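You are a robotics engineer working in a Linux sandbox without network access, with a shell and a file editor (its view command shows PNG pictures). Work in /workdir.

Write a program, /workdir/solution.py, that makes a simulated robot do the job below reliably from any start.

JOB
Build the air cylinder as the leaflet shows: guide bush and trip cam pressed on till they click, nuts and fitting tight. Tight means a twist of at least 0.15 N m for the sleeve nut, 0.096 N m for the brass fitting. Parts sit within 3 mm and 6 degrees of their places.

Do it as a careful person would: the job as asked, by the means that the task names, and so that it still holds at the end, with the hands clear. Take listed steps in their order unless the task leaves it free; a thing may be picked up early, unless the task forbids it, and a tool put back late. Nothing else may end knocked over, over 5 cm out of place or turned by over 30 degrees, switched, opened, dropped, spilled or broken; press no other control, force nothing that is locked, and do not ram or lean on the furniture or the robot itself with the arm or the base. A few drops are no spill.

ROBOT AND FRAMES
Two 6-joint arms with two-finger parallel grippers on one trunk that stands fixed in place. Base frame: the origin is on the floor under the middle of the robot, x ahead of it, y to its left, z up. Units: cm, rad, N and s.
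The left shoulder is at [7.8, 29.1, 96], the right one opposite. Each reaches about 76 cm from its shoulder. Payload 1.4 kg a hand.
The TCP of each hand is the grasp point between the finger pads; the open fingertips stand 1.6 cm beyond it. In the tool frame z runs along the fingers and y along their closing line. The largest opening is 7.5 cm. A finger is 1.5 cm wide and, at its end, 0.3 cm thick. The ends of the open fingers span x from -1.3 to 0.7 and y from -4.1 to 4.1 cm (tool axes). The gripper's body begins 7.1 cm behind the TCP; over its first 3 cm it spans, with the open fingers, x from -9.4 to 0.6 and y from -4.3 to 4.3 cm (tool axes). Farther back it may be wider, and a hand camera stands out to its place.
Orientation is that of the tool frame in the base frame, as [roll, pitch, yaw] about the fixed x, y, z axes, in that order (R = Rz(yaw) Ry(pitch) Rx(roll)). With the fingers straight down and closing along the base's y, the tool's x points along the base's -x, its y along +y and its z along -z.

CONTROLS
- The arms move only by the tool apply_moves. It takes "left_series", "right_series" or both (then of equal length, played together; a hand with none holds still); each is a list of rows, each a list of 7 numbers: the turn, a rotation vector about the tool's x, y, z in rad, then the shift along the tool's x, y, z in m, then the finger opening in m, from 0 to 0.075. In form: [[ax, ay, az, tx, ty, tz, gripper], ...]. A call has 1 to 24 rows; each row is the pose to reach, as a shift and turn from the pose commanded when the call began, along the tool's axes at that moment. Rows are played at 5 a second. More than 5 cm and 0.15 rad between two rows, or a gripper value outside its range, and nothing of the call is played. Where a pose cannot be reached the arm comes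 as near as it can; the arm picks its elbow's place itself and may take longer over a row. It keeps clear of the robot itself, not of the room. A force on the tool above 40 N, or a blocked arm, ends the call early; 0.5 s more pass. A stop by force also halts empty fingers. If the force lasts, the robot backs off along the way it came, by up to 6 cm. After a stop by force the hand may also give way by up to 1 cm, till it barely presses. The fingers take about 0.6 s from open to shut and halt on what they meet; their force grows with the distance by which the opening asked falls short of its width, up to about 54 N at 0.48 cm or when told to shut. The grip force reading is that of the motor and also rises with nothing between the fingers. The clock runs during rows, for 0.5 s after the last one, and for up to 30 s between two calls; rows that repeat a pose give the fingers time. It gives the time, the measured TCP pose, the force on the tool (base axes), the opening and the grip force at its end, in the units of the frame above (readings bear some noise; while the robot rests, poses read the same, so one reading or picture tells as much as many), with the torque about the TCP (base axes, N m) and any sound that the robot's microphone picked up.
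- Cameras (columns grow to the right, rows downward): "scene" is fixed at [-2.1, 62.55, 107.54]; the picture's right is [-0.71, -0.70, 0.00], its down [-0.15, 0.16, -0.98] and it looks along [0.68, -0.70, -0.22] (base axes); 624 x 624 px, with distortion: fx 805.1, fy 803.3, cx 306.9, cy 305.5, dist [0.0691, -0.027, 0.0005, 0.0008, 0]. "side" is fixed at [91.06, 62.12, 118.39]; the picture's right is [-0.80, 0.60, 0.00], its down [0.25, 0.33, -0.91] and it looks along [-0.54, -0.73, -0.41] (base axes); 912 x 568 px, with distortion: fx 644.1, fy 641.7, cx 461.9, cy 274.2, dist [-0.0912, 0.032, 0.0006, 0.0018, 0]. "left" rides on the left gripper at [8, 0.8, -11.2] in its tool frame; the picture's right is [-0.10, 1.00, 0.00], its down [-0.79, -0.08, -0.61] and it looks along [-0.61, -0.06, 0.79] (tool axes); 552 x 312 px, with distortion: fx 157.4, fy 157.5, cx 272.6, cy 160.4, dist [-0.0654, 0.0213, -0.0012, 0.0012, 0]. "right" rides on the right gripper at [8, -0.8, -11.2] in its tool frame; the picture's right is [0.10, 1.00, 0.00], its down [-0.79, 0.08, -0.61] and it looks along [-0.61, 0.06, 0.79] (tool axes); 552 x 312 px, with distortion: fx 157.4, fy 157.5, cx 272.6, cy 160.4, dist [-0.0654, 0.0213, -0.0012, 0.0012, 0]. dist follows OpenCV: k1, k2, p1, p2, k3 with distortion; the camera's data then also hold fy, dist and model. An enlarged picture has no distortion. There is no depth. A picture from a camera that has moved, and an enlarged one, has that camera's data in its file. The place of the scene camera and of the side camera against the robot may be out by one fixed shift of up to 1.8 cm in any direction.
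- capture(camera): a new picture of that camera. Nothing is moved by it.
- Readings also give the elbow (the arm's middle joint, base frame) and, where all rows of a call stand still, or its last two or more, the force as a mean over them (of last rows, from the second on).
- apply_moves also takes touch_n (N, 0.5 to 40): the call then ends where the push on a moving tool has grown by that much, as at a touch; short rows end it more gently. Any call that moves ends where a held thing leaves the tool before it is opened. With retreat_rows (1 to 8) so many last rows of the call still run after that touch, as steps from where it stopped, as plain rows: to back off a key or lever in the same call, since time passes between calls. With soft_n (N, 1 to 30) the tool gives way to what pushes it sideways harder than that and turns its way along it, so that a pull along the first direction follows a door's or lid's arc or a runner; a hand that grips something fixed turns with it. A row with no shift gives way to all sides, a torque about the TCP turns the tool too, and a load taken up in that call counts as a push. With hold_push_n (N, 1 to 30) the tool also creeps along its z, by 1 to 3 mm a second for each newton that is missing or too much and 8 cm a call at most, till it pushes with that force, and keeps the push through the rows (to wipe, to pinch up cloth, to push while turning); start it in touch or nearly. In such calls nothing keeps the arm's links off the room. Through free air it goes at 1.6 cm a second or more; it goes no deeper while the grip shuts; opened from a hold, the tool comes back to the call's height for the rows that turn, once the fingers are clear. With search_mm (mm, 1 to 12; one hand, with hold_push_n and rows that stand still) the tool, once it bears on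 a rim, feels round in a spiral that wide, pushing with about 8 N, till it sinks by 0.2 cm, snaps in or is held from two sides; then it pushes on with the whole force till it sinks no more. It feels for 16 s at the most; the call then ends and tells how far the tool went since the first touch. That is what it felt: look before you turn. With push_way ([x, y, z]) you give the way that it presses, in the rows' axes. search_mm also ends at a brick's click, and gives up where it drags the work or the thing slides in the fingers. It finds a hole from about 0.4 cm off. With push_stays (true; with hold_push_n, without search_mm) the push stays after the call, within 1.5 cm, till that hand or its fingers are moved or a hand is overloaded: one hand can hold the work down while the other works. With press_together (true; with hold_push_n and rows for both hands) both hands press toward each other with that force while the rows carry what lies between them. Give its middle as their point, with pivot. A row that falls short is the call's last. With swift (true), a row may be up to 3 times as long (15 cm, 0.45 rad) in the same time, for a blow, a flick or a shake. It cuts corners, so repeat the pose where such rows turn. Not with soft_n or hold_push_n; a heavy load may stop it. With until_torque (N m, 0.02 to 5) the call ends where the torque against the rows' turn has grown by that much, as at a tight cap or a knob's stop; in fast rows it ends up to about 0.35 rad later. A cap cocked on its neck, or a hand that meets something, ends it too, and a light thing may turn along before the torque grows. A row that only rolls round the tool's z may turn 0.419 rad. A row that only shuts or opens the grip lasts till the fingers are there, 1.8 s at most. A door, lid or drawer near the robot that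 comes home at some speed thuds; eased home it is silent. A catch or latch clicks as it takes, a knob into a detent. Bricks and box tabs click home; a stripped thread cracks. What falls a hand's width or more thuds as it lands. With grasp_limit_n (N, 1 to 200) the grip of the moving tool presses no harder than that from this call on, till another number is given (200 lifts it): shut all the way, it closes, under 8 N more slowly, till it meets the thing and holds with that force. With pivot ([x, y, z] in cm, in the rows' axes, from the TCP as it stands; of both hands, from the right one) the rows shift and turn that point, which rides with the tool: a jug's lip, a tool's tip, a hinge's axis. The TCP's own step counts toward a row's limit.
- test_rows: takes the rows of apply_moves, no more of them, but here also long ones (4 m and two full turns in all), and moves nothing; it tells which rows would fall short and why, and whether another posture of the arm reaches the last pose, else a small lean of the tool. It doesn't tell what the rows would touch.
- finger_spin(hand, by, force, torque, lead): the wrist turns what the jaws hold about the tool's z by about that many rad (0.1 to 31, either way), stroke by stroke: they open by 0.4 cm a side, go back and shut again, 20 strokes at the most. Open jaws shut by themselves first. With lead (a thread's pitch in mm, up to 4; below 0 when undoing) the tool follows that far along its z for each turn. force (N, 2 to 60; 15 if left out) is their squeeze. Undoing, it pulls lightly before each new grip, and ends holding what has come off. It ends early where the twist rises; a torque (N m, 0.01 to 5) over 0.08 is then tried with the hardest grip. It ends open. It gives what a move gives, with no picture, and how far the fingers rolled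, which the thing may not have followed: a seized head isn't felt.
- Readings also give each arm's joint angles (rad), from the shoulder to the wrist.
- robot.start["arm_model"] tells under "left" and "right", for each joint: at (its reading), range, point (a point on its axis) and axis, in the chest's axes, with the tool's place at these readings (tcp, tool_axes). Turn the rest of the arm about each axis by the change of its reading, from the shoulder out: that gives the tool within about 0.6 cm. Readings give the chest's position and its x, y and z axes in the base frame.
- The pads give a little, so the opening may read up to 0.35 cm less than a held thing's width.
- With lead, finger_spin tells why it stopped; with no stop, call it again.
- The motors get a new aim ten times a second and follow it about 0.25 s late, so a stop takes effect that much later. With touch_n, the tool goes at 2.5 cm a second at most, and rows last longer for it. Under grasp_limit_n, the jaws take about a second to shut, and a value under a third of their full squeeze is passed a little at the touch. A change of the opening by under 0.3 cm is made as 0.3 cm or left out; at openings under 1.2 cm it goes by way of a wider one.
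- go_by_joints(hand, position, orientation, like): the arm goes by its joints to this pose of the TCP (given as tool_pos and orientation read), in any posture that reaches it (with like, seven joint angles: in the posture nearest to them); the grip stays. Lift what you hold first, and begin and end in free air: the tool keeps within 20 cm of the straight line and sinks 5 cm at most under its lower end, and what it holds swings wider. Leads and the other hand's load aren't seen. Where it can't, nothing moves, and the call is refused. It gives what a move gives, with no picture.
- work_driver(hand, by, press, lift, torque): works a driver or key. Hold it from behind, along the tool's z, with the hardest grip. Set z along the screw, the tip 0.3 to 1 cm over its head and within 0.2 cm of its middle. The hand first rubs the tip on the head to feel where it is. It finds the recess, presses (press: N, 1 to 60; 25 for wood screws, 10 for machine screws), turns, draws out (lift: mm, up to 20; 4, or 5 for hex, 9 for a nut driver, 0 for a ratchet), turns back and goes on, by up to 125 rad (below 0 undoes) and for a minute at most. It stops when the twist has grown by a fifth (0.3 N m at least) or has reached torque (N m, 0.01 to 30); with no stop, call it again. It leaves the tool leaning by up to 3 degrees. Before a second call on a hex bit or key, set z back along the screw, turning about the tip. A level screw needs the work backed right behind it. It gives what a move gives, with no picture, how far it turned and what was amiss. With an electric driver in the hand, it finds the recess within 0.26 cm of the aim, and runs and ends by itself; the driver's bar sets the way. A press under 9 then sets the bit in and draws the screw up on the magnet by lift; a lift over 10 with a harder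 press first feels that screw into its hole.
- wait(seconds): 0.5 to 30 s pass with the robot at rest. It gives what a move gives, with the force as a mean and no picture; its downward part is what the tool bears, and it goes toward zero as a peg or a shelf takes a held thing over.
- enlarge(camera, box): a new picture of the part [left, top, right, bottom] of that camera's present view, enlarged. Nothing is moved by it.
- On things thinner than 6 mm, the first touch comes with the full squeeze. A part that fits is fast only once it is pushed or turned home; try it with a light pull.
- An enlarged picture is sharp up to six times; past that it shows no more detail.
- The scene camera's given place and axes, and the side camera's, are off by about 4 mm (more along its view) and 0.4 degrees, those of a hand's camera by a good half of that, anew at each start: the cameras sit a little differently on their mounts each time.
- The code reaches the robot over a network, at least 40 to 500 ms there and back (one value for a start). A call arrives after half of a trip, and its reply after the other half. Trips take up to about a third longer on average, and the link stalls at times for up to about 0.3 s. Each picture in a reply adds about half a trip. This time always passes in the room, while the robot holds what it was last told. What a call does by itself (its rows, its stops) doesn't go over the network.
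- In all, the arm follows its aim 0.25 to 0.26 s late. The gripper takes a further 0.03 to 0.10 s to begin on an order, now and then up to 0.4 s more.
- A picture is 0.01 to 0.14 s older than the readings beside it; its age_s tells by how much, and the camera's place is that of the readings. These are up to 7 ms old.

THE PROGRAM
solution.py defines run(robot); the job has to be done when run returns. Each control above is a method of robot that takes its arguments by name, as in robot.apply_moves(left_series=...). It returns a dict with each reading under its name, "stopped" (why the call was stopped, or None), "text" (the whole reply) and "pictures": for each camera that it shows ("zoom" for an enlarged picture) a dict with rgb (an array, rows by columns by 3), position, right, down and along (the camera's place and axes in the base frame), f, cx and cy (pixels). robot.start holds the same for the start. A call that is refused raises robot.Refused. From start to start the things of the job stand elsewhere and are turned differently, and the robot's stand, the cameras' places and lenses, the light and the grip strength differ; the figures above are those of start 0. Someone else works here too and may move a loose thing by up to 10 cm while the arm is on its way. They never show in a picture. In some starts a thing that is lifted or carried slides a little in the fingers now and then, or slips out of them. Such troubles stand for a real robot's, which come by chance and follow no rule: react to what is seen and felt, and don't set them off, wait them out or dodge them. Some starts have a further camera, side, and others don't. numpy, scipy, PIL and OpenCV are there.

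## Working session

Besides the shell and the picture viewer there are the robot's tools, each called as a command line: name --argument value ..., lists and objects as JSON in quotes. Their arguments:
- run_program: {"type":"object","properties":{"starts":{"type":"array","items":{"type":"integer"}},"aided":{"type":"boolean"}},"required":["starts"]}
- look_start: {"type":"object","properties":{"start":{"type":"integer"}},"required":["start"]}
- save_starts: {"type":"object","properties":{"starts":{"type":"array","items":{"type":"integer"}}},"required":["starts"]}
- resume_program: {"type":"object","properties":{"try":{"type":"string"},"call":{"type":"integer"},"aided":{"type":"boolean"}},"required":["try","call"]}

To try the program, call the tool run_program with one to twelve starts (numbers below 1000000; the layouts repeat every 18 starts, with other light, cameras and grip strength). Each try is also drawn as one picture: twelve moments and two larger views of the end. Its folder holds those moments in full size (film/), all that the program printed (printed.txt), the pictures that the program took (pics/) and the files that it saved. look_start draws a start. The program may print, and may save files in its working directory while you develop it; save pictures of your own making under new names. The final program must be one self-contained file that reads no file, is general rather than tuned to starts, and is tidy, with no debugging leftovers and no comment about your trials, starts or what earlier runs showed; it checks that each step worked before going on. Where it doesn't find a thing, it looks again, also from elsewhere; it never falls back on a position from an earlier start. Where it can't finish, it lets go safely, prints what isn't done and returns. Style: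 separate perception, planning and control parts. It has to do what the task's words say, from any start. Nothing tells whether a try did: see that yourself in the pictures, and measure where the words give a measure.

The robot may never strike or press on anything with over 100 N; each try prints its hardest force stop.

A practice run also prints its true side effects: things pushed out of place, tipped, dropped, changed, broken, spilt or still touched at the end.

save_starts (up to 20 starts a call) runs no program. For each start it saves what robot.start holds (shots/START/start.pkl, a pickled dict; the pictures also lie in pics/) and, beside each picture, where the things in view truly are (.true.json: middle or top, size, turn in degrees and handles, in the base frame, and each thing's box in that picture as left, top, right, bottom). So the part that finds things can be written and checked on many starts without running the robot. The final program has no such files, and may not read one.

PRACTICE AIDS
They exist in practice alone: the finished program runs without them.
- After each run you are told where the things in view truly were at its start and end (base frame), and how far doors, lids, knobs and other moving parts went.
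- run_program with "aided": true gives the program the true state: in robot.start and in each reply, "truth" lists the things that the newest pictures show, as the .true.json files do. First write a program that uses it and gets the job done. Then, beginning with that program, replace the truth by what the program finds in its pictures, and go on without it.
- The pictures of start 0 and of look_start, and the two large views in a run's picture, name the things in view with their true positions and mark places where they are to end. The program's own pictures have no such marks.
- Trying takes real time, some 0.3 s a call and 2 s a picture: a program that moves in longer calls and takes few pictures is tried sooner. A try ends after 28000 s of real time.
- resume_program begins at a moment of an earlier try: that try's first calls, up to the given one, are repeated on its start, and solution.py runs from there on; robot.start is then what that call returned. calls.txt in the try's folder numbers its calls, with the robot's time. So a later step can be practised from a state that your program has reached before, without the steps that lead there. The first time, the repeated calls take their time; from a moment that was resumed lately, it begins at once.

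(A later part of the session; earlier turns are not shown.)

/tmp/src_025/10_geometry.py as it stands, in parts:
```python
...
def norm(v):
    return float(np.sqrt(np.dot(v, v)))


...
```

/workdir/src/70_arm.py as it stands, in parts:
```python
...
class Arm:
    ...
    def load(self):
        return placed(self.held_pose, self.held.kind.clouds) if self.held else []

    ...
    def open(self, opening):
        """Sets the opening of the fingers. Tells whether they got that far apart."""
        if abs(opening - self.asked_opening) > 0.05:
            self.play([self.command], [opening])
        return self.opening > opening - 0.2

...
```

```bash
cd /workdir && cat > /tmp/held2.py <<'E'
import pickle,numpy as np
np.set_printoptions(precision=2,suppress=True,linewidth=200)
R=pickle.load(open('/tmp/held.pkl','rb'))
def pick(res,order,k,stop):
    best=None
    for j,(t,p,m,q) in enumerate([r for r in res if r[0] in order]):
        cr=m-k*q
        if t=='r' and best[0]>stop: break
        if best is None or cr>best[0]: best=(cr,p,m,t)
    return best
V={'cur':(('wide','r'),0.006,0.92),'narrow':(('wide','narrow','r'),0.006,0.92),'n.012':(('wide','narrow','r'),0.012,0.9),'n.02':(('wide','narrow','r'),0.02,0.85),'s.012':(('wide','narrow','stiff','r'),0.012,0.9)}
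for mode in ('hand','all'):
    E={v:[] for v in V}
    for r in R:
        if r[mode] is None: continue
        res,nv=r[mode]; tr=r['truth'][0]
        errs={}
        for v,a in V.items():
            b=pick(res,*a); errs[v]=np.linalg.norm(b[1][:3,3]-tr); E[v].append(errs[v])
        if max(errs.values())>0.22: print(mode,nv,r['run'],r['n'],r['kind'],'endon %.2f'%r['endon'],'prior err %.2f'%np.linalg.norm(r['pose'][:3,3]-tr),{k:round(float(e),2) for k,e in errs.items()},[(t,round(m,2),round(q,1),round(float(np.linalg.norm(p[:3,3]-tr)),2)) for t,p,m,q in res[:3]])
    print(mode,{v:(round(float(np.mean(e)),3),int((np.array(e)>0.25).sum()),len(e)) for v,e in E.items()})
E
python3 /tmp/held2.py | sed 's/np.float64//g' | cut -c1-280
```

```text
hand 1 025_start56 324 guide bush endon 0.21 prior err 0.08 {'cur': 0.33, 'narrow': 0.33, 'n.012': 0.33, 'n.02': 0.33, 's.012': 0.33} [('wide', 0.66, (13.6), 0.83), ('narrow', 1.04, (1.7), 0.33), ('stiff', 1.01, (1.1), 0.26)]
hand 1 025_start56 551 sleeve nut endon 0.95 prior err 0.39 {'cur': 0.8, 'narrow': 0.8, 'n.012': 0.4, 'n.02': 0.4, 's.012': 0.4} [('wide', 0.84, (26.1), 0.8), ('narrow', 0.68, (4.7), 0.4), ('stiff', 0.55, (0.4), 0.3)]
hand 1 025_start56 556 sleeve nut endon 0.97 prior err 0.09 {'cur': 0.34, 'narrow': 0.34, 'n.012': 0.34, 'n.02': 0.34, 's.012': 0.34} [('wide', 1.14, (1.3), 0.34), ('narrow', 1.13, (1.3), 0.34), ('stiff', 1.13, (0.9), 0.3)]
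hand 1 025_start56 579 sleeve nut endon 0.99 prior err 0.09 {'cur': 0.38, 'narrow': 0.38, 'n.012': 0.38, 'n.02': 0.38, 's.012': 0.38} [('wide', 1.08, (3.9), 0.38), ('narrow', 1.11, (5.7), 0.38), ('stiff', 0.96, (1.2), 0.31)]
hand 1 025_start56 605 sleeve nut endon 0.70 prior err 0.24 {'cur': 0.32, 'narrow': 0.32, 'n.012': 0.32, 'n.02': 0.32, 's.012': 0.32} [('wide', 1.18, (1.2), 0.32), ('narrow', 1.18, (1.2), 0.32), ('stiff', 1.16, (1.0), 0.29)]
hand 1 025_start56 731 sleeve nut endon 0.34 prior err 0.10 {'cur': 0.26, 'narrow': 0.26, 'n.012': 0.26, 'n.02': 0.26, 's.012': 0.26} [('wide', 1.12, (2.1), 0.26), ('narrow', 1.12, (2.1), 0.26), ('stiff', 0.94, (0.1), 0.07)]
hand 1 025_start56 1042 sleeve nut endon 0.52 prior err 0.10 {'cur': 0.38, 'narrow': 0.38, 'n.012': 0.38, 'n.02': 0.38, 's.012': 0.38} [('wide', 1.03, (3.5), 0.38), ('narrow', 1.03, (3.5), 0.38), ('stiff', 0.96, (1.9), 0.27)]
hand 1 025_start56 1431 brass fitting endon 0.06 prior err 0.12 {'cur': 0.31, 'narrow': 0.31, 'n.012': 0.31, 'n.02': 0.31, 's.012': 0.31} [('wide', 1.29, (1.8), 0.31), ('narrow', 1.28, (1.8), 0.3), ('stiff', 1.08, (0.1), 0.12)]
hand 1 025_start57 363 washer endon 0.74 prior err 0.05 {'cur': 0.26, 'narrow': 0.26, 'n.012': 0.26, 'n.02': 0.26, 's.012': 0.26} [('wide', 0.93, (1.7), 0.26), ('narrow', 0.93, (1.7), 0.26), ('stiff', 0.88, (1.0), 0.13)]
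hand 1 025_start57 403 washer endon 0.85 prior err 0.13 {'cur': 0.53, 'narrow': 0.53, 'n.012': 0.53, 'n.02': 0.53, 's.012': 0.53} [('wide', 0.8, (4.8), 0.53), ('narrow', 0.8, (4.8), 0.53), ('stiff', 0.68, (0.7), 0.19)]
hand 1 025_start57 442 washer endon 0.84 prior err 0.11 {'cur': 0.5, 'narrow': 0.5, 'n.012': 0.5, 'n.02': 0.5, 's.012': 0.5} [('wide', 0.87, (5.2), 0.5), ('narrow', 0.88, (5.1), 0.5), ('stiff', 0.73, (0.5), 0.11)]
hand 1 025_start57 482 washer endon 0.74 prior err 0.09 {'cur': 0.63, 'narrow': 0.63, 'n.012': 0.63, 'n.02': 0.63, 's.012': 0.11} [('wide', 0.82, (7.9), 0.55), ('narrow', 0.81, (2.1), 0.31), ('stiff', 0.91, (0.5), 0.11)]
hand 1 025_start57 642 sleeve nut endon 0.02 prior err 0.13 {'cur': 0.29, 'narrow': 0.29, 'n.012': 0.29, 'n.02': 0.29, 's.012': 0.29} [('wide', 1.04, (3.2), 0.29), ('narrow', 1.04, (3.2), 0.29), ('stiff', 0.74, (0.2), 0.13)]
hand 1 025_start57 724 sleeve nut endon 0.36 prior err 0.10 {'cur': 0.25, 'narrow': 0.25, 'n.012': 0.25, 'n.02': 0.25, 's.012': 0.25} [('wide', 1.07, (1.8), 0.25), ('narrow', 1.07, (1.8), 0.25), ('stiff', 0.99, (0.6), 0.12)]
hand 1 025_start57 1242 brass fitting endon 0.55 prior err 0.11 {'cur': 0.27, 'narrow': 0.27, 'n.012': 0.27, 'n.02': 0.27, 's.012': 0.27} [('wide', 0.93, (0.9), 0.27), ('narrow', 0.93, (0.9), 0.27), ('stiff', 0.92, (0.7), 0.25)]
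hand 1 025_start57 1264 brass fitting endon 0.04 prior err 0.12 {'cur': 0.23, 'narrow': 0.23, 'n.012': 0.23, 'n.02': 0.23, 's.012': 0.23} [('wide', 1.24, (1.8), 0.23), ('narrow', 1.24, (1.8), 0.23), ('stiff', 1.13, (0.6), 0.11)]
hand 1 025_start60 334 guide bush endon 0.18 prior err 0.12 {'cur': 0.62, 'narrow': 0.21, 'n.012': 0.21, 'n.02': 0.21, 's.012': 0.21} [('wide', 0.82, (8.6), 0.56), ('narrow', 1.21, (1.7), 0.21), ('stiff', 1.18, (0.9), 0.13)]
hand 1 025_start60 590 sleeve nut endon 0.52 prior err 0.03 {'cur': 0.31, 'narrow': 0.31, 'n.012': 0.31, 'n.02': 0.31, 's.012': 0.31} [('wide', 1.2, (1.5), 0.31), ('narrow', 1.2, (1.5), 0.31), ('stiff', 1.16, (0.8), 0.23)]
hand 1 025_start60 701 sleeve nut endon 0.90 prior err 0.15 {'cur': 0.43, 'narrow': 0.43, 'n.012': 0.43, 'n.02': 0.43, 's.012': 0.43} [('wide', 0.84, (1.5), 0.43), ('narrow', 0.84, (1.5), 0.43), ('stiff', 0.78, (0.5), 0.31)]
hand 1 025_start60 819 sleeve nut endon 0.53 prior err 0.13 {'cur': 0.31, 'narrow': 0.31, 'n.012': 0.31, 'n.02': 0.31, 's.012': 0.31} [('wide', 1.02, (2.5), 0.31), ('narrow', 1.02, (2.5), 0.31), ('stiff', 0.97, (1.5), 0.24)]
hand 1 025_start60 930 sleeve nut endon 0.16 prior err 0.12 {'cur': 0.41, 'narrow': 0.41, 'n.012': 0.41, 'n.02': 0.07, 's.012': 0.04} [('wide', 1.05, (4.7), 0.41), ('narrow', 0.98, (0.6), 0.07), ('stiff', 1.0, (0.4), 0.04)]
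hand 1 025_start64 322 guide bush endon 0.97 prior err 0.13 {'cur': 0.38, 'narrow': 0.1, 'n.012': 0.1, 'n.02': 0.1, 's.012': 0.07} [('wide', 1.13, (8.9), 0.38), ('narrow', 1.25, (1.1), 0.1), ('stiff', 1.25, (0.6), 0.07)]
hand 1 025_start64 379 washer endon 1.00 prior err 0.07 {'cur': 0.23, 'narrow': 0.25, 'n.012': 0.25, 'n.02': 0.25, 's.012': 0.25} [('wide', 1.13, (0.8), 0.23), ('narrow', 1.15, (1.0), 0.25), ('stiff', 1.11, (0.4), 0.2)]
hand 1 025_start64 622 sleeve nut endon 0.89 prior err 0.08 {'cur': 0.38, 'narrow': 0.38, 'n.012': 0.38, 'n.02': 0.38, 's.012': 0.21} [('wide', 0.74, (2.0), 0.37), ('narrow', 0.75, (1.9), 0.37), ('stiff', 0.76, (0.5), 0.21)]
hand 1 025_start64 1207 brass fitting endon 0.95 prior err 0.14 {'cur': 0.48, 'narrow': 0.12, 'n.012': 0.12, 'n.02': 0.12, 's.012': 0.1} [('wide', 0.89, (6.3), 0.28), ('narrow', 0.98, (0.4), 0.12), ('stiff', 1.0, (0.2), 0.1)]
hand 1 025_start68 295 guide bush endon 0.97 prior err 0.10 {'cur': 0.44, 'narrow': 0.11, 'n.012': 0.11, 'n.02': 0.11, 's.012': 0.11} [('wide', 1.07, (7.5), 0.44), ('narrow', 1.29, (0.3), 0.11), ('stiff', 1.31, (0.2), 0.11)]
hand 1 025_start68 349 washer endon 0.73 prior err 0.03 {'cur': 0.27, 'narrow': 0.27, 'n.012': 0.27, 'n.02': 0.27, 's.012': 0.27} [('wide', 0.91, (1.5), 0.27), ('narrow', 0.91, (1.4), 0.27), ('stiff', 0.86, (0.7), 0.14)]
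hand 1 025_start68 425 washer endon 0.84 prior err 0.11 {'cur': 0.59, 'narrow': 0.58, 'n.012': 0.58, 'n.02': 0.58, 's.012': 0.58} [('wide', 0.87, (5.0), 0.59), ('narrow', 0.87, (4.8), 0.58), ('stiff', 0.72, (0.6), 0.22)]
hand 1 025_start68 499 sleeve nut endon 0.91 prior err 0.09 {'cur': 0.46, 'narrow': 0.46, 'n.012': 0.46, 'n.02': 0.46, 's.012': 0.23} [('wide', 0.89, (5.0), 0.47), ('narrow', 0.89, (5.1), 0.47), ('stiff', 0.86, (1.7), 0.23)]
hand 1 025_start68 579 sleeve nut endon 0.91 prior err 0.03 {'cur': 0.37, 'narrow': 0.37, 'n.012': 0.37, 'n.02': 0.37, 's.012': 0.37} [('wide', 0.86, (2.6), 0.37), ('narrow', 0.86, (2.6), 0.37), ('stiff', 0.81, (1.1), 0.24)]
hand 1 025_start68 1102 brass fitting endon 0.08 prior err 0.10 {'cur': 0.54, 'narrow': 0.54, 'n.012': 0.54, 'n.02': 0.54, 's.012': 0.54} [('wide', 1.16, (5.0), 0.54), ('narrow', 1.06, (0.8), 0.09), ('stiff', 1.01, (0.2), 0.07)]
hand 1 025_start69 320 guide bush endon 0.11 prior err 0.15 {'cur': 0.25, 'narrow': 0.25, 'n.012': 0.25, 'n.02': 0.25, 's.012': 0.17} [('wide', 0.81, (6.5), 0.31), ('narrow', 0.96, (2.2), 0.25), ('stiff', 0.98, (1.4), 0.17)]
hand 1 025_start69 460 washer endon 0.97 prior err 0.15 {'cur': 0.25, 'narrow': 0.25, 'n.012': 0.25, 'n.02': 0.25, 's.012': 0.25} [('wide', 0.95, (0.4), 0.25), ('narrow', 0.95, (0.4), 0.25), ('stiff', 0.94, (0.1), 0.2)]
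hand 1 025_start69 643 sleeve nut endon 0.18 prior err 0.09 {'cur': 0.48, 'narrow': 0.48, 'n.012': 0.48, 'n.02': 0.48, 's.012': 0.48} [('wide', 1.1, (3.7), 0.48), ('narrow', 1.1, (3.7), 0.48), ('stiff', 1.0, (1.3), 0.26)]
hand 1 025_start69 751 sleeve nut endon 0.90 prior err 0.12 {'cur': 0.32, 'narrow': 0.32, 'n.012': 0.32, 'n.02': 0.32, 's.012': 0.22} [('wide', 0.84, (0.8), 0.32), ('narrow', 0.84, (0.8), 0.32), ('stiff', 0.89, (0.2), 0.22)]
hand 1 025_start71 305 guide bush endon 0.97 prior err 0.08 {'cur': 0.44, 'narrow': 0.08, 'n.012': 0.08, 'n.02': 0.08, 's.012': 0.08} [('wide', 1.0, (5.9), 0.44), ('narrow', 1.17, (0.2), 0.08), ('stiff', 1.16, (0.1), 0.08)]
hand 1 025_start71 357 washer endon 0.73 prior err 0.13 {'cur': 0.43, 'narrow': 0.43, 'n.012': 0.43, 'n.02': 0.43, 's.012': 0.43} [('wide', 0.86, (4.5), 0.43), ('narrow', 0.86, (4.5), 0.43), ('stiff', 0.77, (0.1), 0.07)]
hand 1 025_start71 431 washer endon 0.84 prior err 0.07 {'cur': 0.56, 'narrow': 0.56, 'n.012': 0.56, 'n.02': 0.56, 's.012': 0.56} [('wide', 0.89, (4.3), 0.56), ('narrow', 0.9, (4.3), 0.56), ('stiff', 0.76, (0.4), 0.22)]
hand 1 025_start71 508 sleeve nut endon 0.90 prior err 0.11 {'cur': 0.38, 'narrow': 0.38, 'n.012': 0.38, 'n.02': 0.38, 's.012': 0.19} [('wide', 0.87, (2.6), 0.37), ('narrow', 0.87, (2.6), 0.38), ('stiff', 0.88, (0.8), 0.19)]
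hand 1 025_start71 686 sleeve nut endon 0.51 prior err 0.15 {'cur': 0.29, 'narrow': 0.29, 'n.012': 0.29, 'n.02': 0.29, 's.012': 0.29} [('wide', 1.08, (1.0), 0.29), ('narrow', 1.07, (1.0), 0.29), ('stiff', 1.05, (0.7), 0.25)]
hand 1 025_start71 766 sleeve nut endon 0.71 prior err 0.07 {'cur': 0.23, 'narrow': 0.23, 'n.012': 0.23, 'n.02': 0.23, 's.012': 0.23} [('wide', 1.27, (0.7), 0.23), ('narrow', 1.27, (0.7), 0.23), ('stiff', 1.25, (0.5), 0.19)]
hand 1 025_start80 438 guide bush endon 0.97 prior err 0.20 {'cur': 0.49, 'narrow': 0.48, 'n.012': 0.48, 'n.02': 0.48, 's.012': 0.13} [('wide', 0.99, (7.3), 0.49), ('narrow', 1.03, (6.5), 0.48), ('stiff', 1.13, (1.7), 0.13)]
hand 1 025_start80 503 washer endon 0.62 prior err 0.08 {'cur': 0.23, 'narrow': 0.23, 'n.012': 0.24, 'n.02': 0.24, 's.012': 0.24} [('wide', 0.92, (0.8), 0.24), ('narrow', 0.92, (0.8), 0.24), ('stiff', 0.89, (0.3), 0.13)]
hand 1 025_start80 582 washer endon 0.92 prior err 0.05 {'cur': 0.33, 'narrow': 0.33, 'n.012': 0.33, 'n.02': 0.33, 's.012': 0.33} [('wide', 1.03, (2.5), 0.33), ('narrow', 1.03, (2.5), 0.33), ('stiff', 0.97, (0.6), 0.15)]
hand 1 025_start80 658 sleeve nut endon 0.63 prior err 0.05 {'cur': 0.34, 'narrow': 0.34, 'n.012': 0.34, 'n.02': 0.34, 's.012': 0.34} [('wide', 0.95, (2.5), 0.34), ('narrow', 0.95, (2.5), 0.34), ('stiff', 0.89, (1.0), 0.21)]
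hand 1 025_start80 746 sleeve nut endon 0.90 prior err 0.13 {'cur': 0.44, 'narrow': 0.44, 'n.012': 0.44, 'n.02': 0.44, 's.012': 0.44} [('wide', 0.77, (3.5), 0.44), ('narrow', 0.77, (3.5), 0.44), ('stiff', 0.71, (0.9), 0.22)]
hand {'cur': (0.276, 41, 83), 'narrow': (0.255, 34, 83), 'n.012': (0.25, 34, 83), 'n.02': (0.246, 33, 83), 's.012': (0.223, 27, 83)}
all 3 025_start56 465 washer endon 0.48 prior err 0.11 {'cur': 0.23, 'narrow': 0.23, 'n.012': 0.23, 'n.02': 0.23, 's.012': 0.23} [('wide', 0.66, (0.8), 0.18), ('narrow', 0.69, (0.7), 0.19), ('stiff', 0.69, (0.3), 0.18)]
all 3 025_start56 551 sleeve nut endon 0.95 prior err 0.39 {'cur': 0.29, 'narrow': 0.29, 'n.012': 0.29, 'n.02': 0.29, 's.012': 0.29} [('wide', 0.81, (43.3), 0.09), ('narrow', 0.44, (0.6), 0.28), ('stiff', 0.45, (0.4), 0.28)]
all 2 025_start56 1431 brass fitting endon 0.06 prior err 0.12 {'cur': 0.31, 'narrow': 0.31, 'n.012': 0.31, 'n.02': 0.31, 's.012': 0.31} [('wide', 1.29, (1.8), 0.31), ('narrow', 1.28, (1.8), 0.3), ('stiff', 1.08, (0.1), 0.12)]
all 3 025_start69 751 sleeve nut endon 0.90 prior err 0.12 {'cur': 0.26, 'narrow': 0.26, 'n.012': 0.26, 'n.02': 0.26, 's.012': 0.26} [('wide', 0.7, (0.3), 0.05), ('narrow', 0.72, (0.3), 0.05), ('stiff', 0.72, (0.3), 0.05)]
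all {'cur': (0.081, 3, 80), 'narrow': (0.082, 3, 80), 'n.012': (0.08, 3, 80), 'n.02': (0.08, 3, 80), 's.012': (0.079, 3, 80)}
```

```bash
cd /workdir && wc -l src/*.py && cat build.sh && cat dev/e12.py dev/e0.py && cat src/35_fitting.py
```

```text
    19 src/00_head.py
   248 src/10_geometry.py
    75 src/20_kit.py
    83 src/25_parts.py
    40 src/27_hand.py
    42 src/28_job.py
   262 src/30_vision.py
    89 src/35_fitting.py
   207 src/37_finding.py
    23 src/38_room.py
   102 src/39_scene.py
   179 src/50_kinematics.py
   145 src/55_paths.py
    42 src/58_viewpoints.py
   310 src/60_grasps.py
    86 src/62_turning.py
   201 src/70_arm.py
   151 src/75_eyes.py
   150 src/80_survey.py
   213 src/85_handling.py
   170 src/87_fastening.py
   144 src/90_job.py
  2981 total
#!/bin/bash
cd /workdir && cat src/*.py dev/note.py dev/$1.py > solution.py && python -m pyflakes solution.py 2>/dev/null | head; python -c "import ast;ast.parse(open('/workdir/solution.py').read())"


_plain_trace_call, _plain_note, _SETBACKS = trace_call, note, [0]


def note(*words):
    _plain_note(*words)
    _SETBACKS[0] += words[0] == "SETBACK"


def trace_call(*a):
    _plain_trace_call(*a)
    if _time.time() - _T0 > 8000 or _SETBACKS[0] > 11:
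        raise RuntimeError("dev stop")



# =============================================================================================
# Perception: the parts
# =============================================================================================

def views_of(views, point, radius, occluders):
    """Of each group of views from one place the one that shows a ball best, the sharpest first.

    Their blockers are all the bodies that may hide some of the ball.
    """
    best = {}
    for view in views:
        scale, pixel = view.scale_at(point), view.project(point)
        margin = min(pixel.min(), (view.size - 1 - pixel).min()) / scale
        merit = scale * np.clip(0.5 + 0.5 * margin / radius, 0, 1) ** 2
        if margin > -0.3 * radius and merit > best.get(tuple(view.eye), (0, None))[0]:
            best[tuple(view.eye)] = merit, copy.copy(view)
    for _, view in best.values():
        view.blockers = [(shape, pose) for shape, pose in [*view.blockers, *occluders]
                         if shape.hulls_between(*transform(inverse(pose), [view.eye, point]), radius + 1)]
    return [view for _, view in sorted(best.values(), key=lambda entry: -entry[0])]


def fill_coils(view, pose):
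    """Makes a view show the red coils of a spring as one solid, since only that has a steady outline."""
    red, green, blue = np.log(cv2.GaussianBlur(view.rgb.astype(np.float32), (0, 0), 0.7) + 12).transpose(2, 0, 1)
    redness = np.clip(red - green + np.minimum(blue - green, 0.1), 0, 0.35)
    low, high = view.project(transform(pose, np.outer((-0.6, 0.6), Z_AXIS)))
    reach = np.clip((high - low) / 2, -60, 60).round().astype(int)
    stroke = cv2.line(np.zeros(2 * np.abs(reach[::-1]) + 1, np.uint8), np.abs(reach) - reach, np.abs(reach) + reach, 1)
    view.tone = np.dstack([250 * cv2.morphologyEx(redness, cv2.MORPH_CLOSE, stroke)] * 3)


def views_for(kind, views, pose, occluders):
    """The views to fit a part of a kind to, when it is about at a pose. The spring shows through the barrel."""
    occluders = [body for body in occluders if kind is not SPRING or body[0] is not BARREL.shape]
    views = views_of(views, pose[:3, 3], kind.radius, occluders)
    for view in views if kind is SPRING else ():
        fill_coils(view, pose)
    return views


def fit_part(shape, pose, views, tolerances, information, prior=None, pixel_spacing=4):
    """Fits a part's edges to the views. information is that of the prior pose, or else of pose."""
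    def find_marks(candidate, tolerance):
        return [marks for view in views
                for marks in body_marks(view, shape, candidate, [], tolerance, pixel_spacing=pixel_spacing)]

    return align(pose, find_marks, tolerances, information, prior)


def refit(kind, pose, views, occluders, shift, turn, axes=None):
    """Finds a part that should be at a pose, to within these spreads along and about the given axes.

    Gives the Fit and its merit, which is about 1 where the edges are as clear as usual, and 0 where
    so little of the part is in sight that anything might pass for it.
    """
    def merit(fit):
        return fit.share / kind.clarity * min(1, fit.expected / 60)

    def credit(fit):
        motion = difference(fit.pose, pose)
        return merit(fit) - 0.006 * motion @ information @ motion

    views, information = views_for(kind, views, pose, occluders), stiffness(shift, turn, axes)
    tolerances = narrowing(min(0.6, 1.5 * np.max(shift) + 0.5 * np.max(turn) * kind.radius), 0.05)
    best = fit_part(kind.shape, pose, views, tolerances, information)
    scatter, random = np.linalg.cholesky(np.linalg.inv(information)), np.random.default_rng(0)
    for _ in range(10):
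        if credit(best) > 0.92:
            break
        start = moved(pose, 1.5 * scatter @ random.normal(size=6))
        best = max(best, fit_part(kind.shape, start, views, tolerances, information, pose), key=credit)
    trace_fit(kind, best, views)
    in_sight = any(len(visible_edges(view, kind.shape, best.pose, [], 0.1)[0]) > 40 for view in views)
    return best, merit(best) * in_sight


def likeliest(kind, poses, views, occluders, shift, turn):
    """Refits a part to poses, the most probable first, till one is plainly right. Gives a pose and its merit."""
    found = []
    for pose in poses:
        fit, merit = refit(kind, pose, views, occluders, shift, turn)
        if not found or merit > found[-1][1] + 0.08:
            found.append((fit.pose, merit))
        if merit > 0.88:
            break
    return found[-1]
```

```bash
cd /workdir && cat src/37_finding.py src/80_survey.py
```

```text
def mat_colour(views):
    """The logarithm of the mat's colour in views of one camera, or None where they show little of it."""
    xs, ys = np.meshgrid(np.arange(*MAT_X) + 0.5, np.arange(*MAT_Y) + 0.5)
    points, colours = np.c_[xs.ravel(), ys.ravel(), np.zeros(xs.size)], []
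    for view in views:
        pixels = view.project(points)
        colours.append(sample(view.rgb, pixels[None])[0][view.shows(pixels)].astype(float))
    colours = np.log(np.vstack(colours) + 6)
    colours = colours[(colours[:, 1] - colours[:, 0] > 0.15) & (colours[:, 1] - colours[:, 2] > -0.02)]
    return np.median(colours, 0) if len(colours) > 20 else None


def tint_of(colours, reference):
    """Redness, blueness and brightness of colours against a reference."""
    red, green, blue = np.moveaxis(np.log(colours.astype(np.float32) + 6) - reference.astype(np.float32), -1, 0)
    return np.stack([red - green, blue - green, green], -1)


class ColourVolume:
    """For a grid of places over the table: how well the views agree that they have a part's colour."""

    STEP = 0.45

    def __init__(self, views, low, high, solids):
        self.low, self.shape = np.array(low, float), np.ceil(np.subtract(high, low) / self.STEP).astype(int)
        points = self.low + np.indices(self.shape).reshape(3, -1).T * self.STEP
        self.open = points[:, 2] > floor_under(points) + 0.1
        self.points, self.groups = points, []
        self.fill(solids)
        references = {camera: mat_colour([view for view in views if view.camera == camera])
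                      for camera in {view.camera for view in views}}
        for eye in {tuple(view.eye) for view in views if references[view.camera] is not None}:
            group = sorted((view for view in views if tuple(view.eye) == eye), key=lambda view: view.focal[0])
            colours, seen = np.zeros((len(points), 3), np.uint8), np.zeros(len(points), bool)
            for view in group:
                pixels = view.project(points)
                shown = np.flatnonzero(view.shows(pixels))
                column, row = (pixels[shown] + 0.5).astype(int).T
                colours[shown], seen[shown] = cv2.blur(view.rgb, (3, 3))[row, column] if view.focal[0] > 300 else view.rgb[row, column], True
            self.groups.append((group[0], tint_of(colours, references[group[0].camera]), seen))

    def fill(self, bodies, margin=0.15):
        """Rules out the places within bodies."""
        for shape, pose in bodies:
            for hull in shape.hulls:
                corners = transform(pose, hull.corners)
                first = np.clip((corners.min(0) - margin - self.low) // self.STEP, 0, self.shape).astype(int)
                last = np.clip((corners.max(0) + margin - self.low) // self.STEP + 1, 0, self.shape).astype(int)
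                near = np.arange(len(self.open)).reshape(self.shape)[tuple(map(slice, first, last))].ravel()
                self.open[near[hull.distance(transform(inverse(pose), self.points[near])) < margin]] = False

    def agreement(self, kind, bodies):
        """For each place the share of the views that see a part's colour there, squared; and as much
        for those places alone whose colour the bodies behind them cannot account for."""
        matches = np.array([seen & ((tints >= kind.tint[:, 0]) & (tints <= kind.tint[:, 1])).all(1)
                            for _, tints, seen in self.groups])
        likely = np.flatnonzero(self.open & (matches.sum(0) >= max(2, len(matches) // 3)))
        agreement, witnesses = np.zeros((2, len(self.points)), np.float32)
        clear = np.array([seen[likely] for _, _, seen in self.groups])
        for shown, (view, _, _) in zip(clear, self.groups):
            shown[shown] = ~hidden_by([*view.blockers, *bodies], self.points[likely[shown]], view.eye)
        agreement[likely] = ((matches[:, likely] & clear).sum(0) / (clear.sum(0) + 0.6)) ** 2
        for match, (view, _, _) in zip(matches, self.groups):
            which = np.flatnonzero(match & (agreement > 0.25))
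            behind = view.eye + (self.points[which] - view.eye) * view.eye[2] / (view.eye[2] - self.points[which, 2:])
            witnesses[which] += not kind.grey or (
                ~hidden_by([*view.blockers, *bodies], behind, view.eye, -0.3) & (TABLE.distance(behind - Z_AXIS) < 0))
        return agreement.reshape(self.shape), agreement * (witnesses >= 2)

    def look_up(self, values, points):
        cells = ((points - self.low) / self.STEP + 0.5).astype(np.int32)
        inside = ((cells >= 0) & (cells < self.shape)).all(-1)
        return np.where(inside, values.take(cells @ np.array(values.strides, np.int32) // values.itemsize, mode="clip"), 0)


def floor_under(points):
    """Height of the table, the mat or the base plate under points."""
    x, y = points[..., 0], points[..., 1]
    on_mat = (x > MAT_X[0]) & (x < MAT_X[1]) & (np.abs(y) < MAT_Y[1])
    return np.where((np.abs(x) < PLATE[0]) & (np.abs(y) < PLATE[1]), PLATE[2], np.where(on_mat, 0, TABLE_Z))


def height_over_floor(kind, pose):
    points = placed(pose, kind.clouds)[0][0][:3].T
    return float((points[:, 2] - floor_under(points)).min())


def on_floor(kind, pose):
    return shifted(pose, -Z_AXIS * height_over_floor(kind, pose))


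class PartFinder:
    """Finds loose parts: by their colour where they may be, and by their edges how they lie.

    It looks for them on the table, or else perched anywhere on the cylinder.
    """

    LEAST_MERIT, SURE_MERIT = 0.6, 0.85
    OVER_TABLE, ROUND_CYLINDER = ((-25.5, -33, -0.55), (32, 38, 13)), ((-6, -10, 1.65), (6, 6, 21))

    def __init__(self, views, bodies, perched=False):
        self.views, self.bodies, self.perched, self.random = views, list(bodies), perched, np.random.default_rng(0)
        self.volume = ColourVolume(views, *(self.ROUND_CYLINDER if perched else self.OVER_TABLE), bodies)

    def find(self, kind, count):
        """The poses of up to so many parts of a kind. Later searches take them as known."""
        (agreement, seeds), found, poses = self.volume.agreement(kind, self.bodies), [], []
        seeds = agreement.ravel() if self.perched else seeds
        proposals = self.propose(kind, agreement, seeds) if seeds.any() else []
        proposals = [pose for pose, score in proposals if score > 0.4 * proposals[0][1]]
        while proposals and len(found) < count + 16 and sum(merit > self.SURE_MERIT for _, merit in found) < count:
            near = [norm(transform(pose, kind.heart) - transform(proposals[0], kind.heart)) < 2.0 for pose in proposals]
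            found.append(self.confirm(kind, agreement, list(itertools.compress(proposals, near))))
            proposals = [pose for pose, done in zip(proposals, near) if not done]
        note("find", kind.name, self.perched, trace_found(self, found))
        for pose, merit in sorted(found, key=lambda entry: -entry[1]):
            apart = all(norm(pose[:3, 3] - other[:3, 3]) > 1.5 for other in poses)
            if merit > self.LEAST_MERIT and len(poses) < count and apart:
                poses.append(pose)
                self.bodies.append((kind.shape, pose))
                self.volume.fill(self.bodies[-1:], 0.35)
        return poses

    def hover(self, kind, pose):
        """How far a pose is above where the part would lie."""
        return 0.0 if self.perched else height_over_floor(kind, pose)

    def filling(self, kind, agreement, places, axes):
        """How much more of its colour there is within a part than round it, for many poses."""
        inner, outer = (self.volume.look_up(agreement, places[:, None] + probes @ axes.transpose(0, 2, 1)).mean(1)
                        for probes in (kind.core, kind.shell))
        return inner - outer

    def propose(self, kind, agreement, seeds):
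        """Poses on the table in which a part would fill a patch of its colour, with their scores."""
        random, feet = self.random, kind.corners[::1 + len(kind.corners) // 40]

        def rate(places, axes):
            if not self.perched:
                lowest = places[:, None] + feet @ axes.transpose(0, 2, 1)
                places = places + Z_AXIS * (floor_under(lowest) - lowest[..., 2]).max(1)[:, None]
            return places, self.filling(kind, agreement, places, axes)

        weights, count, tries = seeds.astype(float) ** 2, int(4000 * kind.radius), 12
        tilts = np.where(random.random(count) < 0.6, random.choice(kind.rests, count), np.arccos(random.uniform(-1, 1, count)))
        axes = Rotation.from_euler("ZYZ", np.c_[random.uniform(0, 7, count), tilts, random.uniform(0, 7, count)]).as_matrix()
        places, scores = rate(self.volume.points[random.choice(len(weights), count, p=weights / weights.sum())]
                              - np.einsum("nij,nj->ni", axes, random.choice(kind.core, count)), axes)
        best = distinct(kind, places, axes, scores, 150)
        places, axes, scores = places[best], axes[best], scores[best]
        for spread in (0.5, 0.5, 0.35, 0.25, 0.15) if best else ():
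            turns = random.normal(size=(len(places) * tries, 3)) * spread * (0.6 / kind.radius if kind.radius > 3 else 0)
            new_axes = Rotation.from_rotvec(turns).as_matrix() @ axes.repeat(tries, 0)
            new_places, new_scores = rate(places.repeat(tries, 0) + random.normal(size=turns.shape) * spread, new_axes)
            pick = new_scores.reshape(-1, tries).argmax(1) + np.arange(len(places)) * tries
            better = new_scores[pick] > scores
            for old, new in ((places, new_places), (axes, new_axes), (scores, new_scores)):
                old[better] = new[pick][better]
        return [(frame(places[i], axes[i]), scores[i]) for i in distinct(kind, places, axes, scores, 120)]

    def confirm(self, kind, agreement, poses):
        """The best pose that a fit from about these poses leads to, and its merit."""
        def merit(fit):
            filling = self.filling(kind, agreement, fit.pose[None, :3, 3], fit.pose[None, :3, :3])[0]
            return (fit.share / kind.clarity * min(1, fit.expected / 60) * np.clip(filling / 0.3, 0, 1) ** 0.5
                    * (1 - 0.4 * np.clip((abs(self.hover(kind, fit.pose)) - 0.1) / 0.5, 0, 1)))

        def rough(start):
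            heart = frame(kind.heart)
            start = fit_part(kind.bulk, start @ heart, views[:5], (0.7, 0.45, 0.25), loose, pixel_spacing=6)
            if kind.heart.any():
                return fit_part(kind.shape, start.pose @ inverse(heart), views[:5], (1.0, 0.5, 0.25), loose, pixel_spacing=8)
            return start

        def polish(starts):
            return max((fit_part(kind.shape, fit.pose, views, (0.3, 0.2, 0.12, 0.07), loose)
                        for fit in sorted(map(rough, starts), key=merit)[-2:]), key=merit)

        centre, loose = transform(poses[0], kind.heart), stiffness(0.6, 0.35)
        views = views_for(kind, self.views, frame(centre, poses[0][:3, :3]), self.bodies)
        resting = [rotation(Z_AXIS * azimuth) @ rotation(Y_AXIS * rest) for rest in kind.rests
                   for azimuth in (kind.SPINS[::3] if 0 < rest < np.pi else [0] if kind.round else kind.SPINS[:6])]
        best = polish(poses[:5] + [frame(centre - axes @ kind.heart, axes) for axes in resting])
        for attempt in range(4):
            if merit(best) < 0.35 or (attempt > 0 and merit(best) > self.SURE_MERIT):
                break
            flips = [best.pose @ frame(2 * kind.heart + Z_AXIS * shift, rotation(X_AXIS * np.pi))
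                     for shift in (-1, -0.5, 0, 0.5, 1)]
            nudges = [moved(best.pose, self.random.normal(size=6) * np.repeat([0.4, 0.7 / kind.radius], 3)) for _ in range(6)]
            nudges.append(shifted(best.pose, -Z_AXIS * self.hover(kind, best.pose)))
            best = max(best, polish(nudges if attempt else flips), key=merit)
        return best.pose, merit(best)


def distinct(kind, places, axes, scores, most):
    """Indices of the best poses, leaving out those much like a better one."""
    chosen, scores, hearts = [], scores.copy(), places + axes @ kind.heart
    while len(chosen) < most and scores.max(initial=0) > 0:
        best = int(np.argmax(scores))
        chosen.append(best)
        near = np.linalg.norm(hearts - hearts[best], axis=1) < 1.5
        likeness = axes[:, :, 2] @ axes[best, :, 2]
        scores[near] *= 0.93
        scores[near & ((np.abs(likeness) if kind.reversible else likeness) > 0.87)] = 0
    return chosen


# =============================================================================================
# Control: looking over the table, and at single parts
# =============================================================================================

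class Surveyor:
    """Takes the arms about the table, and keeps the scene up to date from their cameras."""

    AREA = grid(np.arange(-24, 22, 2), np.arange(-34, 35, 2))
    COLUMN = grid((-4, 0, 4), (-8, -4, 0, 4), range(2, 20, 3))
    OUTLOOKS = [((-12, 16, 0), (0.35, -0.1, -1)), ((0, 16, 0), (0.1, -0.6, -1)), ((6, 14, 0), (0.7, 0.1, -1))]

    def __init__(self, rig, eyes, scene, kit_origin):
        self.rig, self.eyes, self.scene, self.kit_origin = rig, eyes, scene, kit_origin
        pictures = rig.robot.start["pictures"]
        self.cameras = [camera for camera in pictures if camera not in ("left", "right")]
        places = [np.array(pictures[camera]["position"]) - kit_origin for camera in self.cameras]
        watched = np.vstack([self.AREA[::3], grid(range(-6, 7, 2), range(-6, 7, 2), [15])])
        self.parking = {arm: parking_angles(arm.body, places, watched) for arm in rig.arms}
        table_things = Shape().add_box((-25, 30), (-50, 60), (-1, 15)).add_box((18, 40), (-25, 25), (-1, 28))
        trunk = Shape().add_box((-8, 17.5), (-45, 45), (78, 88)).add_box((-5, 5), (-5, 5), (80, 160))
        self.unexplored = [(table_things, np.eye(4)), (trunk, frame(-kit_origin))]
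        self.uncalibrated, self.random = list(rig.arms), np.random.default_rng(0)

    def obstacles(self, arm):
        return Obstacles([*self.unexplored, (MAT, np.eye(4)), (TABLE, np.eye(4)), *self.scene.bodies(),
                          *self.rig.other(arm).bodies()])

    def go(self, arm, angles, opening=FULL_OPENING):
        """Takes an arm to a posture, with the other one parked; if it is empty, with an opening."""
        self.park(self.rig.other(arm))
        obstacles = self.obstacles(arm)
        if not arm.held and abs(opening - arm.opening) > 0.15:
            if any(obstacles.clearance(arm.body.finger_clouds(arm.pose, width)) < 0.3
                   for width in np.linspace(arm.opening, opening, 6)):
                self.park(arm)
            arm.open(opening)
        arm.travel(angles, obstacles)

    def park(self, arm):
        if np.abs(arm.angles - self.parking[arm]).max() > 0.15:
            arm.travel(self.parking[arm], self.obstacles(arm))

    def look_from(self, arm, points, distance, direction, occluders=()):
        """Takes a hand's camera to where it sees points along about a direction. Tells whether it could."""
        self.park(self.rig.other(arm))
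        angles = viewpoint(arm.body, arm.mount, np.atleast_2d(points), distance, direction, self.obstacles(arm), occluders)
        if angles is not None:
            self.go(arm, angles)
        return angles is not None

    def hand_views(self, arm, again):
        """Views of an arm's half of the table; when they are taken again, from other places and of the cylinder too."""
        mirror, views = np.array([1, np.sign(arm.chain.base[1]), 1]), []
        for target, direction in self.OUTLOOKS:
            shift, turn = self.random.uniform(-1, 1, (2, 3)) * [[4, 4, 0], [0.25, 0.25, 0]] * again
            if self.look_from(arm, target * mirror + shift, 38, direction * mirror + turn):
                if arm in self.uncalibrated:
                    self.eyes.calibrate_mount(arm)
                    self.uncalibrated.remove(arm)
                    arm.open(FULL_OPENING)
                views += self.eyes.from_hand(arm, lambda wide: tiles(wide, self.AREA, 3, 4))
        if again and self.look_from(arm, Z_AXIS * 9, 28, (0.5, -0.6, -0.8) * mirror):
            views += self.eyes.from_hand(arm, lambda wide: [box_around(wide, self.COLUMN)])
        self.park(arm)
        return views

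    def survey(self):
        """Looks over the whole table with all cameras."""
        views = [view for arm in self.rig.arms for view in self.hand_views(arm, again=not self.unexplored)]
        for camera in self.cameras:
            views += self.eyes.overview(camera, self.kit_origin, self.AREA)
        if self.unexplored:
            self.scene.room += find_room(views, self.kit_origin)
            self.unexplored = []
        else:
            views += self.eyes.from_fixed(self.COLUMN)
        trace_survey(self, views)
        self.scene.update(views)


class Inspector:
    """Finds from close by how a part lies, or how it sits in the fingers."""

    def __init__(self, eyes, scene, surveyor):
        self.eyes, self.scene, self.surveyor, self.last_views = eyes, scene, surveyor, []

    @staticmethod
    def least_merit(part):
        """How clear a part's edges have to be; less so for one that has been hard to find."""
        return max(0.46, 0.58 - 0.04 * part.misses)

    @staticmethod
    def around(kind, poses, slack):
        return np.vstack([transform(pose, kind.corners + slack * unit(kind.corners)) for pose in poses])

    def look(self, arm, part, poses, shift=0.15, turn=0.06, earlier_views=()):
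        """Looks for a part that should be near one of some poses, and notes where it is. Tells whether it was seen."""
        part.pose = poses[0]
        self.last_views = self.eyes.on(arm, self.around(part.kind, poses, 0.6 + 1.5 * shift))
        pose, merit = self.scene.locate(part, poses, [*self.last_views, *earlier_views], shift, turn)
        note("lying", part.kind.name, "merit %.2f" % merit, difference(pose, poses[0]), trace_truth(part.kind, pose))
        part.inspected = merit > self.least_merit(part)
        part.pose = pose if part.inspected else poses[0]
        return part.inspected

    def look_again(self, arm, part, poses, earlier_views=()):
        """Looks for a part from elsewhere and in a wider round. If it isn't there, it has to be searched for."""
        way = poses[0][:3, 3] - (arm.pose @ arm.mount)[:3, 3]
        direction = heading(np.arctan2(way[1], way[0]) - np.copysign(0.8, arm.chain.base[1])) * 0.7 - Z_AXIS
        occluders = self.scene.bodies(part)
        arm = next((either for either in (arm, arm.rig.other(arm))
                    if self.surveyor.look_from(either, part.kind.crown(poses[0]), 20, direction, occluders)), arm)
        if not self.look(arm, part, poses, 0.45, 0.2, earlier_views):
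            part.doubted, part.misses = True, part.misses + 1
            raise Setback(f"the {part.kind.name} is not where it should be")

    def see_landed(self, arm, part, poses, place):
        """Finds where a part that was let go has come to rest. If that seems just beside its place, a second view decides."""
        if not self.look(arm, part, poses, 0.25, 0.1):
            self.look_again(arm, part, poses)
        elif place and place.is_near(part.pose) and place.misfit(part.pose) > 1:
            self.look_again(arm, part, [part.pose, *poses], self.last_views)

    def see_held(self, arm, place=None, shift=0.25, turn=0.1):
        """Finds how the held part sits in the fingers, and how the guide to a place stands.

        Tells whether the part was made out, or else is hidden.
        """
        part, guide = arm.held, place and self.scene.guide_to(place)
        points = self.around(part.kind, [arm.pose @ arm.held_pose], 0.8)
        if place and points[:, 2].min() > place.mouth - 1:
            points = np.vstack([points, circle_points(2.0, 8) + [*place.pose[:2, 3], place.mouth - 1]])
        views, tool, best, best_merit = self.eyes.on(arm, points), arm.pose, None, -1
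        for spreads in (((shift, 0.1, shift), (0.03, turn, 0.03)), ((0.6, 0.2, 0.6), 0.3)):
            fit, merit = refit(part.kind, tool @ arm.held_pose, views, self.scene.bodies(), *spreads, tool[:3, :3])
            note("held", part.kind.name, "merit %.2f n %d" % (merit, fit.expected), difference(inverse(tool) @ fit.pose, arm.held_pose), trace_truth(part.kind, fit.pose))
            if merit > best_merit + 0.15:
                best, best_merit = fit.pose, merit
            if not 0 < merit < 0.8:
                break
        if best_merit < self.least_merit(part):
            return best_merit == 0
        arm.held_pose = inverse(tool) @ best
        if guide:
            fit, merit = refit(guide.kind, guide.pose, views, [*self.scene.bodies(guide), (part.kind.shape, best)], 0.1, 0.015)
            note("guide", guide.kind.name, "merit %.2f n %d" % (merit, fit.expected), difference(fit.pose, guide.pose), trace_truth(guide.kind, fit.pose))
            guide.pose = fit.pose if merit > self.least_merit(guide) else guide.pose
        return True
```

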